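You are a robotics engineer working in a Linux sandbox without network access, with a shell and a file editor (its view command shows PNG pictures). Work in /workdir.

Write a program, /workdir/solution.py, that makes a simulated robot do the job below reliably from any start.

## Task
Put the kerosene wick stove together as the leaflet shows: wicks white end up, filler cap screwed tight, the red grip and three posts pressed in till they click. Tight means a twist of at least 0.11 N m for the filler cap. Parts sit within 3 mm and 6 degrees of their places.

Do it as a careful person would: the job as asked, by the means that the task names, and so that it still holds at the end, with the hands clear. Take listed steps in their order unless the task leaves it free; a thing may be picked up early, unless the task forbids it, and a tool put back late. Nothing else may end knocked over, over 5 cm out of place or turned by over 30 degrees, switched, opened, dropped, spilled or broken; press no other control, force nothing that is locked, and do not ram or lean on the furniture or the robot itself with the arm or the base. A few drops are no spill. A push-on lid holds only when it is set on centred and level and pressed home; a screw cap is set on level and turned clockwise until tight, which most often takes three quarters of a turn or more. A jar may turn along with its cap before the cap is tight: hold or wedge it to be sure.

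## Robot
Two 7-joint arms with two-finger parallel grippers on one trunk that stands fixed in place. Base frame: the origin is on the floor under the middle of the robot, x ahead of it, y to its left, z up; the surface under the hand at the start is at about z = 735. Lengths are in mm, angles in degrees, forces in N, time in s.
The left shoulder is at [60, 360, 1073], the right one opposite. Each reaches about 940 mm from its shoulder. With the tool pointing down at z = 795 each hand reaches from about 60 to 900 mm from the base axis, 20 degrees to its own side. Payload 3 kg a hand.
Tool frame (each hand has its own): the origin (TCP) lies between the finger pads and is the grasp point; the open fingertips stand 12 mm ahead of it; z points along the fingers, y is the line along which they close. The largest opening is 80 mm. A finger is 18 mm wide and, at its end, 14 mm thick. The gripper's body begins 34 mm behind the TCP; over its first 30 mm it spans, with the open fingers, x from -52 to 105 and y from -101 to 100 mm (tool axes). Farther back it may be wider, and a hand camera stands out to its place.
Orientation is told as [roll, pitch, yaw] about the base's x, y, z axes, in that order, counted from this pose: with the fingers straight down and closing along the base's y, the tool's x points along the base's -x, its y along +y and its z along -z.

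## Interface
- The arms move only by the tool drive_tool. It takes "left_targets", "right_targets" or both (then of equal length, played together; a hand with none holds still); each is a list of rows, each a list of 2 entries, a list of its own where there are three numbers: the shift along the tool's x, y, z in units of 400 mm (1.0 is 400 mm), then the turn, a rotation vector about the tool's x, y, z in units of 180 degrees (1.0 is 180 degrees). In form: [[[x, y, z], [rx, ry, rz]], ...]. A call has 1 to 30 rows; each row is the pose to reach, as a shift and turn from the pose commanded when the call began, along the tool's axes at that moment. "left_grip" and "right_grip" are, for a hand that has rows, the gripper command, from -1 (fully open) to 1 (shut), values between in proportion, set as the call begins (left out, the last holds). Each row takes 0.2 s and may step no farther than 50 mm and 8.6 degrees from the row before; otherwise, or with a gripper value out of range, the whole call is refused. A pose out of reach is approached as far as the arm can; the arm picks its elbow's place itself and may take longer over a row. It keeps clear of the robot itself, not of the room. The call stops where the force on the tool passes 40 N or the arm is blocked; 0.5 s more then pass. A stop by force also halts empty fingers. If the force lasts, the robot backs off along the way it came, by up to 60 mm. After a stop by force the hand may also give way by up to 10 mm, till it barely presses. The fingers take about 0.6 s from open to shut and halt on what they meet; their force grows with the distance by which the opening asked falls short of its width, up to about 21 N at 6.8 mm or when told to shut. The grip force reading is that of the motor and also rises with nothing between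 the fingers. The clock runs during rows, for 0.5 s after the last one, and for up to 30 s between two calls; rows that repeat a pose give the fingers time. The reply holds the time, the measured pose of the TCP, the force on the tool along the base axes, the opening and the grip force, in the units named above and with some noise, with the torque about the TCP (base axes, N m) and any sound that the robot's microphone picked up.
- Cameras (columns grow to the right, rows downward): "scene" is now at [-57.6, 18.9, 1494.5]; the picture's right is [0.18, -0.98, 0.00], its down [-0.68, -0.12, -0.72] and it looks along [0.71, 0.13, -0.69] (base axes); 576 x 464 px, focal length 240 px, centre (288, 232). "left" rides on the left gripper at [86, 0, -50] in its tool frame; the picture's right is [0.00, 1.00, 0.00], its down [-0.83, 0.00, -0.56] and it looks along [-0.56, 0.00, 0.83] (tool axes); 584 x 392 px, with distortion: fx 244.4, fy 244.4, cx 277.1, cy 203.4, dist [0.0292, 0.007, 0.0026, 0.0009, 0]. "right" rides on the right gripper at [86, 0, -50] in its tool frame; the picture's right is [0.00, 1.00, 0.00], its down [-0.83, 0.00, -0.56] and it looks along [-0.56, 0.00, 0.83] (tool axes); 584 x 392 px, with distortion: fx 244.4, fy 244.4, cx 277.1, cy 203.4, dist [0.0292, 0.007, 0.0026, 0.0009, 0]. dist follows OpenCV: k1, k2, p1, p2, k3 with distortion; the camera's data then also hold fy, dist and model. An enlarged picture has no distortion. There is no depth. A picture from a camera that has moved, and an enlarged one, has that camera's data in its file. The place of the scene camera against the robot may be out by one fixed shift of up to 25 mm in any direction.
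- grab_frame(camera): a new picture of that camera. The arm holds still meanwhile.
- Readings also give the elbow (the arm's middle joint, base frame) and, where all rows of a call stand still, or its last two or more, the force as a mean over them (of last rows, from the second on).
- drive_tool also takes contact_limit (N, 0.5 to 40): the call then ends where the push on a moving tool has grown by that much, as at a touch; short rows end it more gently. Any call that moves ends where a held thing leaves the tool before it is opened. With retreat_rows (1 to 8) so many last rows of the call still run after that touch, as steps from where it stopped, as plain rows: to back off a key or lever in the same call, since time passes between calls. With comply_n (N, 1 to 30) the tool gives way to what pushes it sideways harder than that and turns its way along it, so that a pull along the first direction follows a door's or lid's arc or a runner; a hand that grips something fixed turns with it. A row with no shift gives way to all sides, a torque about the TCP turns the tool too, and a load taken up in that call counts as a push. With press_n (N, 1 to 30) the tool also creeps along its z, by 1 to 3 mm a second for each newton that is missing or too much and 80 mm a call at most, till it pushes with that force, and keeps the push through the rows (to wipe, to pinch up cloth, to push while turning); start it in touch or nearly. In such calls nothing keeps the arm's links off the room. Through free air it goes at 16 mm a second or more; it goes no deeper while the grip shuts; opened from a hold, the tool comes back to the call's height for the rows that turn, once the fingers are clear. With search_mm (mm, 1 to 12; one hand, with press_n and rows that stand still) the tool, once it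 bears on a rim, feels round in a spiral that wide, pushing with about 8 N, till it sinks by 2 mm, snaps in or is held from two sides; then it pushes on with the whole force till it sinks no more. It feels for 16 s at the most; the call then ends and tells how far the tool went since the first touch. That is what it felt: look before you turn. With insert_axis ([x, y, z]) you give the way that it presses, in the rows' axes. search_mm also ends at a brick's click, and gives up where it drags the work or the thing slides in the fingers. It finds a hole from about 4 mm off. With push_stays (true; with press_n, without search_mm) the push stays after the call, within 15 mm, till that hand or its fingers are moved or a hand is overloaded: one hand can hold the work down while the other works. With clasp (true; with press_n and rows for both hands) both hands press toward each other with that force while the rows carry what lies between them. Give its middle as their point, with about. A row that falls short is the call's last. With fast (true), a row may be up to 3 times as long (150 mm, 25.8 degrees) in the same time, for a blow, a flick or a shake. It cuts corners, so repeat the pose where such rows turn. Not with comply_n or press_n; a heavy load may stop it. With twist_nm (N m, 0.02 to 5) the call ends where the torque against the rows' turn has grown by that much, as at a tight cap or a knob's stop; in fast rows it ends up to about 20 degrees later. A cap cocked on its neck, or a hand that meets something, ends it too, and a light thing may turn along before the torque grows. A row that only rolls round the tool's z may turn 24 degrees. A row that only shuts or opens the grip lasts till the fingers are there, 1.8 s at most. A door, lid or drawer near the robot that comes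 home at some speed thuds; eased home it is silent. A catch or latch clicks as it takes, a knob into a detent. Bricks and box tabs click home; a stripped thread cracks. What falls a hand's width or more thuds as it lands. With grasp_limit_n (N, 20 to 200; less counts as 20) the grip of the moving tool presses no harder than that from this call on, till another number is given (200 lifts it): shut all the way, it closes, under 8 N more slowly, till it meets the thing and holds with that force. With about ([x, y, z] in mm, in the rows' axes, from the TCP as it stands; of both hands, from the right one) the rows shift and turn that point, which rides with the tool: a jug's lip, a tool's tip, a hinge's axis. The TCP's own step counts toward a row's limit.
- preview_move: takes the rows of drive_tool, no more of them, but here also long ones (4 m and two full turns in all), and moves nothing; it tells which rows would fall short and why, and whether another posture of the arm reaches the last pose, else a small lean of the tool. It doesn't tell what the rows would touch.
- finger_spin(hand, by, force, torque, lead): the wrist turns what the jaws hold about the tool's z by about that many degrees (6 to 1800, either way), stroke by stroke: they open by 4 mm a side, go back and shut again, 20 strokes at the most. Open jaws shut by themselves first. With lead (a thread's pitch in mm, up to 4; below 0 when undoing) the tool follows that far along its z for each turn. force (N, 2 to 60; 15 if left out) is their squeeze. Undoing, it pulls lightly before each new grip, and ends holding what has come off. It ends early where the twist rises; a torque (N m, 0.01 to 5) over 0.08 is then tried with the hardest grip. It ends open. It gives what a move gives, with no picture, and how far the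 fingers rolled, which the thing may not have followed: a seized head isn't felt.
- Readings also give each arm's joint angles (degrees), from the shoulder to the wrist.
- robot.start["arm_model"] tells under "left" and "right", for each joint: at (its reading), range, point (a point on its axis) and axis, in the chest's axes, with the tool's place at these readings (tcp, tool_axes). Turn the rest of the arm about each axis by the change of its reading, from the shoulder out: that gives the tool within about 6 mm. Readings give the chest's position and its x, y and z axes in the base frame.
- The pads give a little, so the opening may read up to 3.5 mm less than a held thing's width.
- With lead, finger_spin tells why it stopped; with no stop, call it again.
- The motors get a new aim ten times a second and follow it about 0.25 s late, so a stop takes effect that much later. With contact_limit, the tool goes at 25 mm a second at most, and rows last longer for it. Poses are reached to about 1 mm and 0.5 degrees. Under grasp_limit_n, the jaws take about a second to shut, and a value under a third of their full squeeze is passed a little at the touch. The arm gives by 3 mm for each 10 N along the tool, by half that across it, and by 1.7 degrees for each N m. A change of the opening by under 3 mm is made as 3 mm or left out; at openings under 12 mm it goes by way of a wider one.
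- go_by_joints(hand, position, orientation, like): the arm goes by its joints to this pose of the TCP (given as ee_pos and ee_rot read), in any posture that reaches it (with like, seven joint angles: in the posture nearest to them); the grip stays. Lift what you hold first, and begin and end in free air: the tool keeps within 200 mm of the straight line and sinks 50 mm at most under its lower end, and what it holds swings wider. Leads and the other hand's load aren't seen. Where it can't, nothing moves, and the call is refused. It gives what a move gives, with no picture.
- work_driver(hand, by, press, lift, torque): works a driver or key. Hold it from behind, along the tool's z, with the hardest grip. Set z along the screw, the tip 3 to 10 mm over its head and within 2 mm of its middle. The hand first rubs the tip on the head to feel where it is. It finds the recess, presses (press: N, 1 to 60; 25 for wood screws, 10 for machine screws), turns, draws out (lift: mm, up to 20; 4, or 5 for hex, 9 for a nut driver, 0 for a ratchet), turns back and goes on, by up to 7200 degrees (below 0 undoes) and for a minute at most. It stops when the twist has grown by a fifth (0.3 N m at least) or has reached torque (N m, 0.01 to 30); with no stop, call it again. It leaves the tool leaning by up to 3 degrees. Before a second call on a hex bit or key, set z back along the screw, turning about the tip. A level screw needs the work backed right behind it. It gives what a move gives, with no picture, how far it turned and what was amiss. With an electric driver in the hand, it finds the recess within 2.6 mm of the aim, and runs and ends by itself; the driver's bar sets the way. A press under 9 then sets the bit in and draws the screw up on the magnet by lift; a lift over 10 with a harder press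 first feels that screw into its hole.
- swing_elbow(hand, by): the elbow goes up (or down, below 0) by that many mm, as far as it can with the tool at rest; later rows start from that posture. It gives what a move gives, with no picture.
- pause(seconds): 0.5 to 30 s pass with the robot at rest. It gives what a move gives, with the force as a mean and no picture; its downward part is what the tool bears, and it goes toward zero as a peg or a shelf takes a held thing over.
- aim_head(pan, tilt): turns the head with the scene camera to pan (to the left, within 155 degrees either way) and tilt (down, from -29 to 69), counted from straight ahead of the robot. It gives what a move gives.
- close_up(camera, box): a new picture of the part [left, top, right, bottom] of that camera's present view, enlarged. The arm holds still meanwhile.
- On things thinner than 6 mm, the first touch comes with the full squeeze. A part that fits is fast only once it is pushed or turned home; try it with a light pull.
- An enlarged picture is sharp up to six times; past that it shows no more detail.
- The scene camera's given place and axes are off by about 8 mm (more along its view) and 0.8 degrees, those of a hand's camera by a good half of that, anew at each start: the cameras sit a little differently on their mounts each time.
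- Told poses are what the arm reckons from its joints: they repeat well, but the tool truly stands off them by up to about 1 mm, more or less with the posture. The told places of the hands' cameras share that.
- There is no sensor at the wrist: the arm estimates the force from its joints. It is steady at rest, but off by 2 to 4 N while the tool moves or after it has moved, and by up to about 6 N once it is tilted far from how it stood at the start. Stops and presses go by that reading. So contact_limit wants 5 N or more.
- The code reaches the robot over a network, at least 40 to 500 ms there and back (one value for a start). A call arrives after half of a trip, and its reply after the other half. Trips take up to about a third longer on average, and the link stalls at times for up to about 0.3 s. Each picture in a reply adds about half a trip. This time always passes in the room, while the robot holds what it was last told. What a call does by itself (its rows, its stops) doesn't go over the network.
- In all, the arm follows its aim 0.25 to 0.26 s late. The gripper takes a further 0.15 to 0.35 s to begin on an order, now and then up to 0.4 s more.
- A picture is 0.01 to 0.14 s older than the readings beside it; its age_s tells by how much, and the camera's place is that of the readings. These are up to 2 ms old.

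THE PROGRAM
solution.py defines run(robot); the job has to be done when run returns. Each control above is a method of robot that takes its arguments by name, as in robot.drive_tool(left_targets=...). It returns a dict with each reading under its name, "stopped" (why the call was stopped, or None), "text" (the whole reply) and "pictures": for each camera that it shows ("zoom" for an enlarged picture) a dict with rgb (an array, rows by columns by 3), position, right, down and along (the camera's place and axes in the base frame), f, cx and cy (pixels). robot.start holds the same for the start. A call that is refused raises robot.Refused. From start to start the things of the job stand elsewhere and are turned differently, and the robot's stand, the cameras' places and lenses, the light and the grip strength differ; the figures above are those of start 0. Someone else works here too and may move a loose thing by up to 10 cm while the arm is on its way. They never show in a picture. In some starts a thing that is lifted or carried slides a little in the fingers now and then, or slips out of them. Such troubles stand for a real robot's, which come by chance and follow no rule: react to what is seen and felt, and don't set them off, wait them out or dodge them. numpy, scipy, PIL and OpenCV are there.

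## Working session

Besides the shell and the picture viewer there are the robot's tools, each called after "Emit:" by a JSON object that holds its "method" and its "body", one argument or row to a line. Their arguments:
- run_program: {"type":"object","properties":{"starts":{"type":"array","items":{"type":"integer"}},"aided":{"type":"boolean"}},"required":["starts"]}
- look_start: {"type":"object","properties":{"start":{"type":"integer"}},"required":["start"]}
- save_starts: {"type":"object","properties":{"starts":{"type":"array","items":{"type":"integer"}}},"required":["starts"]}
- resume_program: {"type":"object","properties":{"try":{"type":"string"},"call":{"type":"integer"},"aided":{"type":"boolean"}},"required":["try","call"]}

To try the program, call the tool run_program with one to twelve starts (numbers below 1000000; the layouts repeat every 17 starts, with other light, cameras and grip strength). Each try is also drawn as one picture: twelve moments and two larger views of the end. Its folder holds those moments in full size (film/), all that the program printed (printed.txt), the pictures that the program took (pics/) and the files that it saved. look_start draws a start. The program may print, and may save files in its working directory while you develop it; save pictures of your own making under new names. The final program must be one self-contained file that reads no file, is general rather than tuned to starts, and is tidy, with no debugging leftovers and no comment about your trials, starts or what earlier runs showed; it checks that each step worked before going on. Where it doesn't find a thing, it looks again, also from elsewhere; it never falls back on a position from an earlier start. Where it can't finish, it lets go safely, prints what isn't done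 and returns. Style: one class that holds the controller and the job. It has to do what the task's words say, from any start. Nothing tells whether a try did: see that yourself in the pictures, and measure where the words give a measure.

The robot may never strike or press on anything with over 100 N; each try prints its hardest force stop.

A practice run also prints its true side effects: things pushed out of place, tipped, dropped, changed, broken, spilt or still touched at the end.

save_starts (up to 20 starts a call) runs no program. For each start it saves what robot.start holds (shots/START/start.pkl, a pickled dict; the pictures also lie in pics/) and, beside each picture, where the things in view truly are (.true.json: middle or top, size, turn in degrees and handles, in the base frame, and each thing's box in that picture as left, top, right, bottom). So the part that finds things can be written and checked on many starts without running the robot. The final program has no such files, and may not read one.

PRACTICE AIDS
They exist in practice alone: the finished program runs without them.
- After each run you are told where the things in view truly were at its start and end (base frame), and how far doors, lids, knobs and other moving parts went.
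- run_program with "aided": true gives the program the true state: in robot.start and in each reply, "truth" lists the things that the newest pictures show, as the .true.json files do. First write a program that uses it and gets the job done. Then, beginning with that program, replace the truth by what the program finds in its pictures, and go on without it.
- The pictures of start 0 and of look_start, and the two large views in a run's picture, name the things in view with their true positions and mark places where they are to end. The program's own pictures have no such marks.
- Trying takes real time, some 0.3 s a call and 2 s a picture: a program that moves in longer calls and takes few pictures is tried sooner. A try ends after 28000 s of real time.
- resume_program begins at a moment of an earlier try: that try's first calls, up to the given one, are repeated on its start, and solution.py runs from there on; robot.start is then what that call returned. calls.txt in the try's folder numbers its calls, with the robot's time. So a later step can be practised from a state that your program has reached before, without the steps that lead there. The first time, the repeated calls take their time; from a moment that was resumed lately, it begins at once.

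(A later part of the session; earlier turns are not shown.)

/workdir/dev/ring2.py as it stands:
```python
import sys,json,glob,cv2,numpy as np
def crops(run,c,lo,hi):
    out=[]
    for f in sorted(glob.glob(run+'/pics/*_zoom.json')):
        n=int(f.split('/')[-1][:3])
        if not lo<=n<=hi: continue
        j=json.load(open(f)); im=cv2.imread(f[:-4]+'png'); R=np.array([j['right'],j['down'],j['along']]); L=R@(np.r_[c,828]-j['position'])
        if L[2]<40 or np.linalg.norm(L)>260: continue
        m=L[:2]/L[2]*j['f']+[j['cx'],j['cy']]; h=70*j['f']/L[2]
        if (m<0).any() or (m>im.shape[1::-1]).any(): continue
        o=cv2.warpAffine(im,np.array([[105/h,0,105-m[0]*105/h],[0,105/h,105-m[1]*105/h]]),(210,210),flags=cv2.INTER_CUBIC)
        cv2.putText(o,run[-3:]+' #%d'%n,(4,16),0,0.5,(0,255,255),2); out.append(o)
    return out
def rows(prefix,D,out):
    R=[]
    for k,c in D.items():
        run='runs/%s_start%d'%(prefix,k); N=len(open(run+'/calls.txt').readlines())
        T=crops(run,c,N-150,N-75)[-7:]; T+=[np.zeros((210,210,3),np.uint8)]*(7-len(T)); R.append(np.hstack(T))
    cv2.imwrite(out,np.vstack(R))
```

View /workdir/tmp/rings037.png

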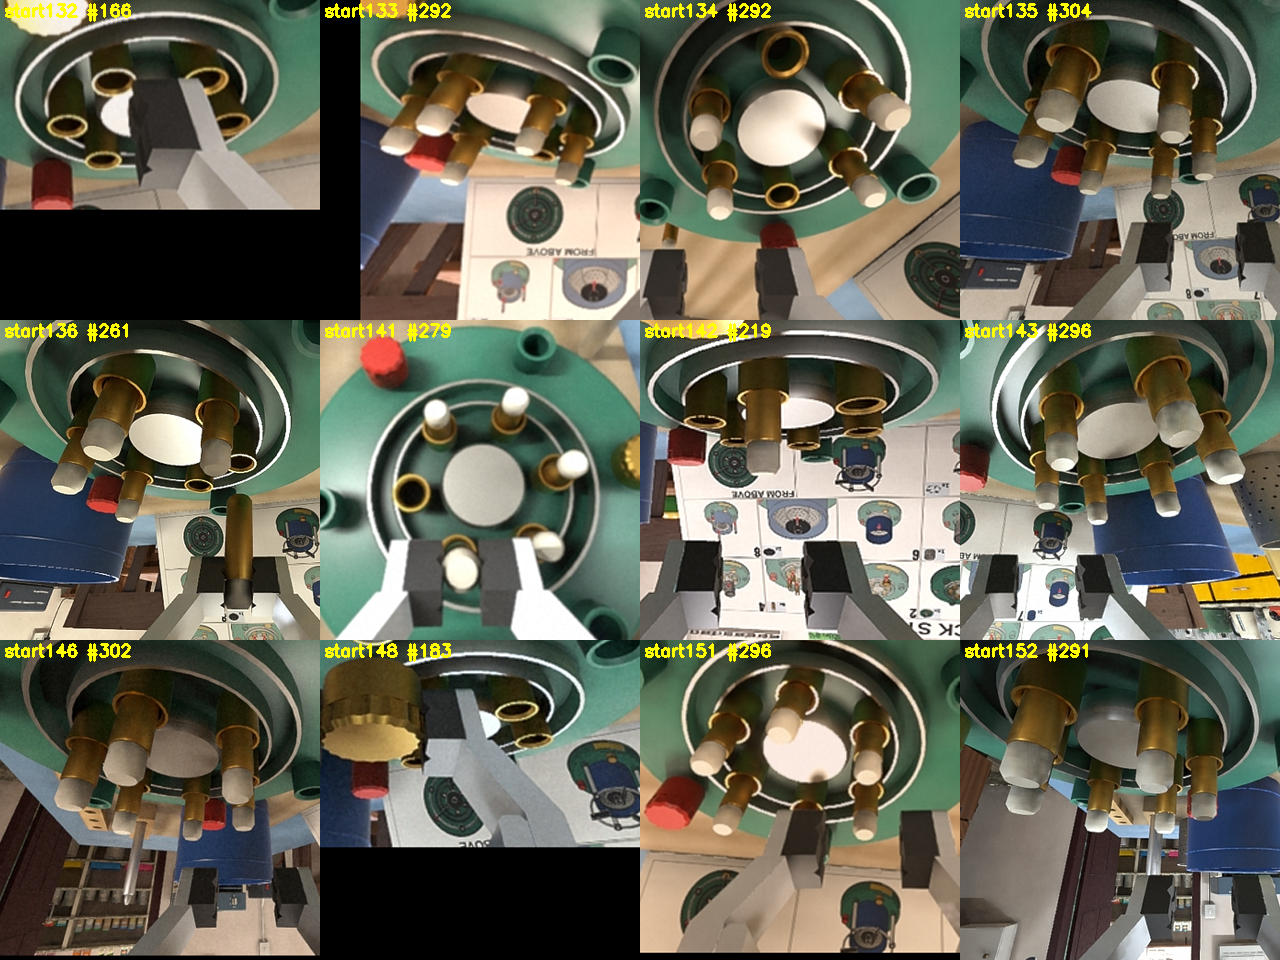

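```bash
cd /workdir && python3 -c "
import sys
sys.path.insert(0,'dev')
from ring2 import rows
rows('037',{132:(692,118),133:(741,150),134:(711,152),136:(740,59)},'tmp/r037a.png')
rows('037',{141:(715,148),142:(688,119),148:(708,145),151:(709,155)},'tmp/r037b.png')
"
```

```text
(no output)
```

View /workdir/tmp/r037a.png

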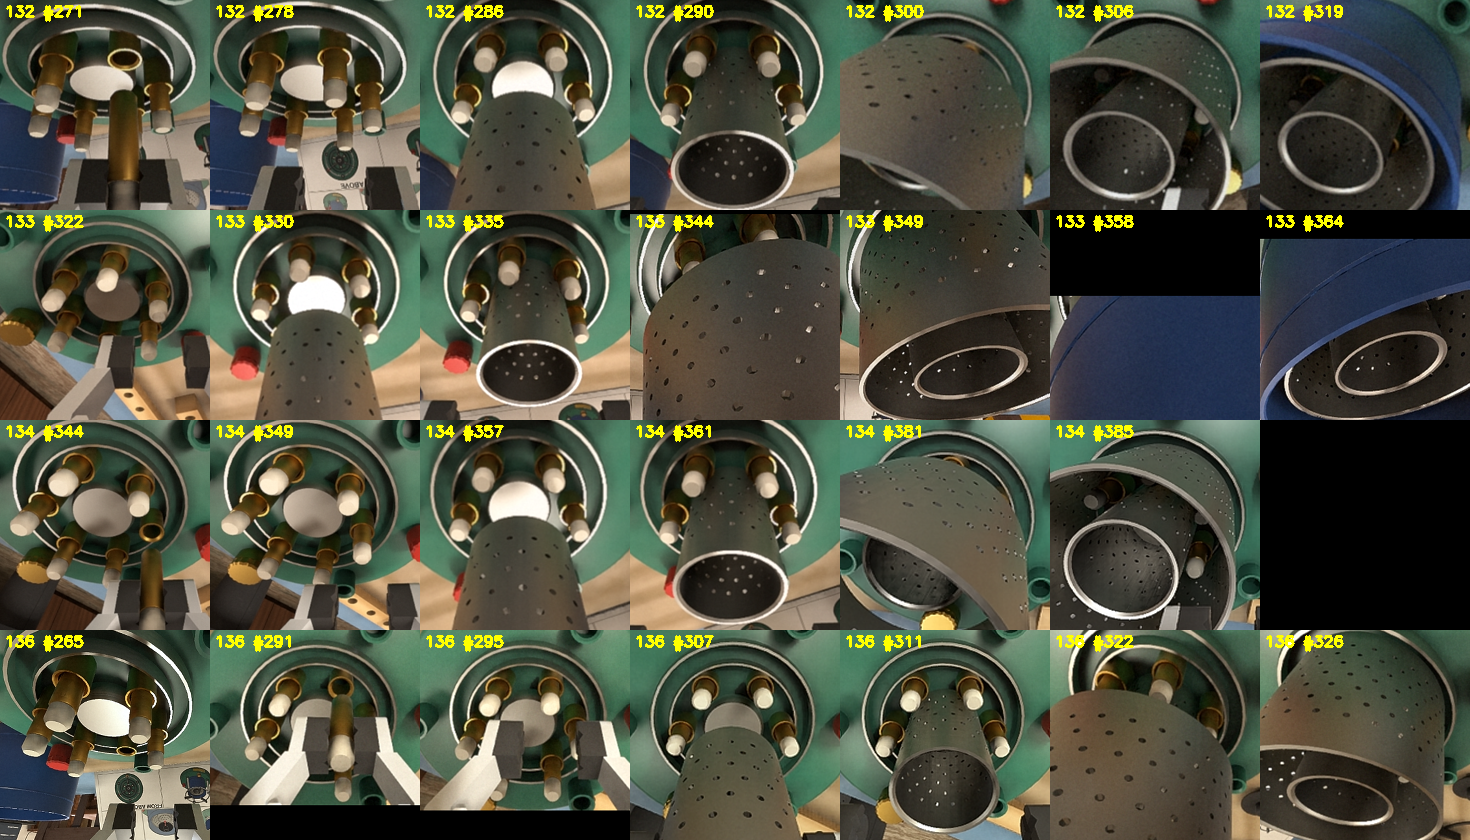

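View /workdir/tmp/r037b.png

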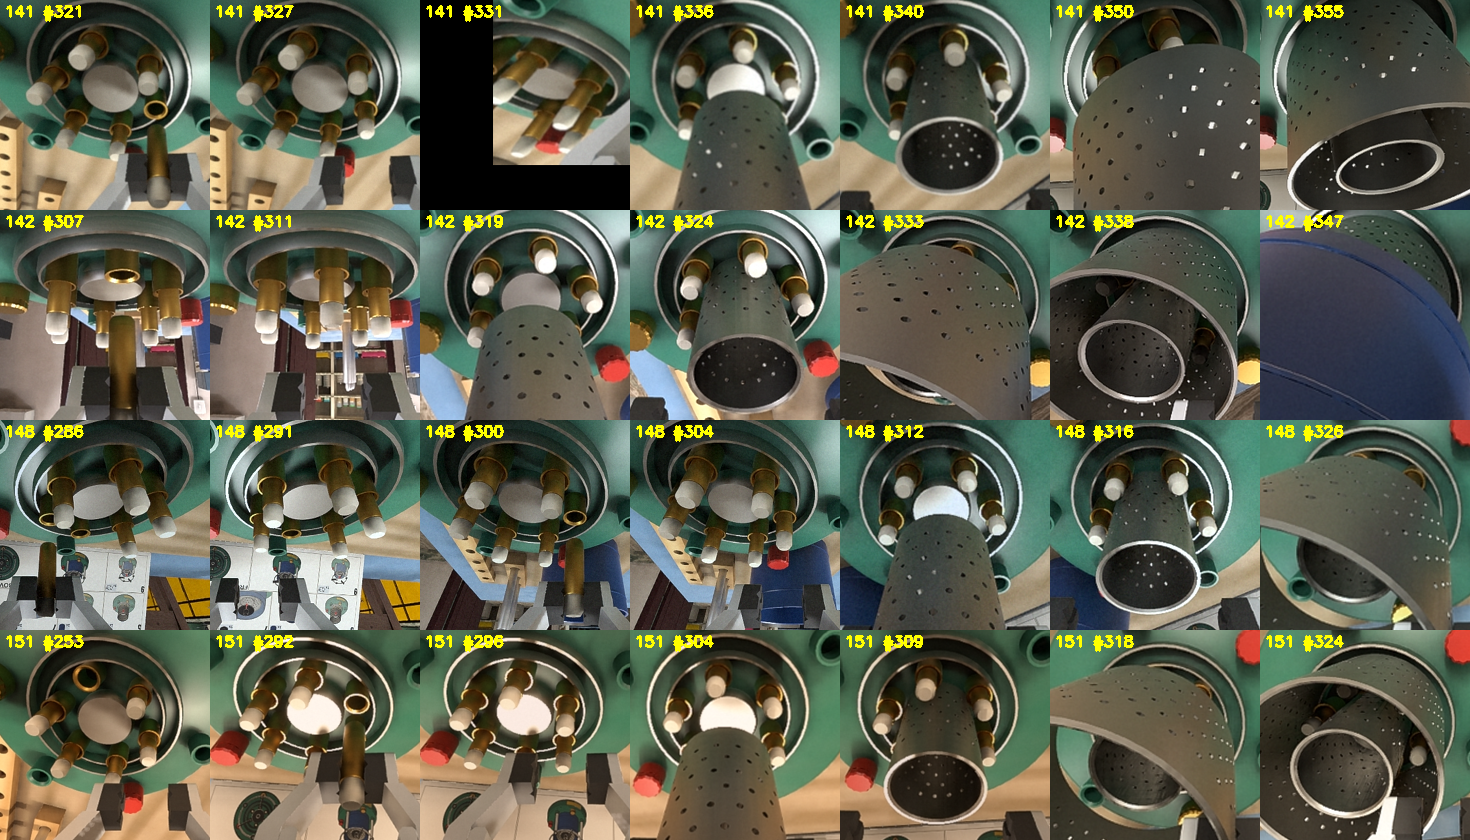

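```bash
cd /workdir && python3 -c "
import sys,cv2,numpy as np
sys.path.insert(0,'dev')
from ring2 import crops
R=[]
for k,c,lo,hi in ((133,(741,150),200,331),(151,(709,155),180,305)):
    T=crops('runs/037_start%d'%k,c,lo,hi)[-14:]
    T+=[np.zeros((210,210,3),np.uint8)]*(14-len(T))
    R+=[np.hstack(T[:7]),np.hstack(T[7:])]
cv2.imwrite('tmp/r037c.png',np.vstack(R))
"; python3 -m py_compile solution.py && grep -nE "open\(|imwrite|imread|truth|pickle|np\.load|np\.save" solution.py; grep -c '^class ' solution.py
```

```text
1
```

View /workdir/tmp/r037c.png

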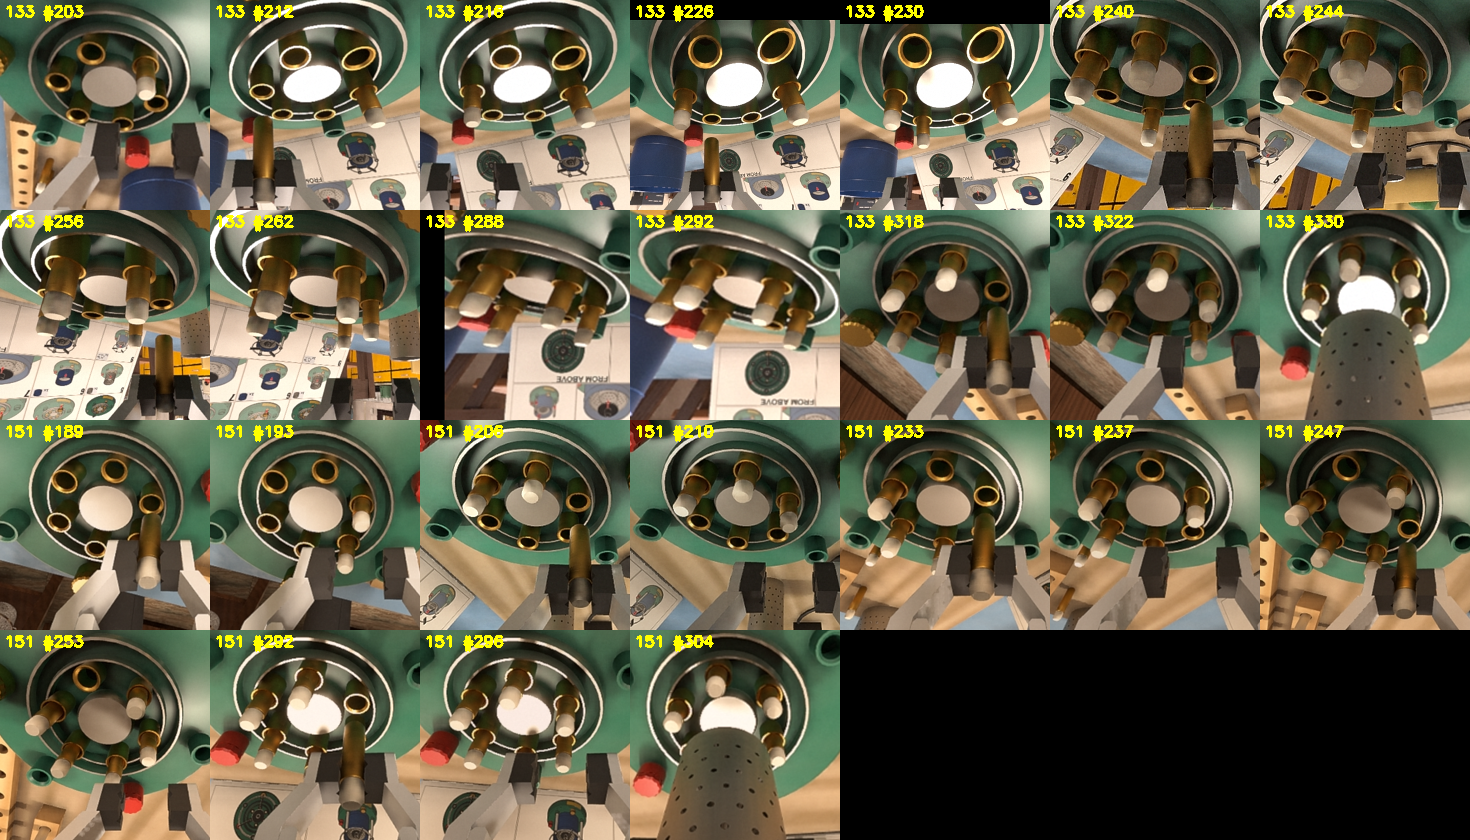

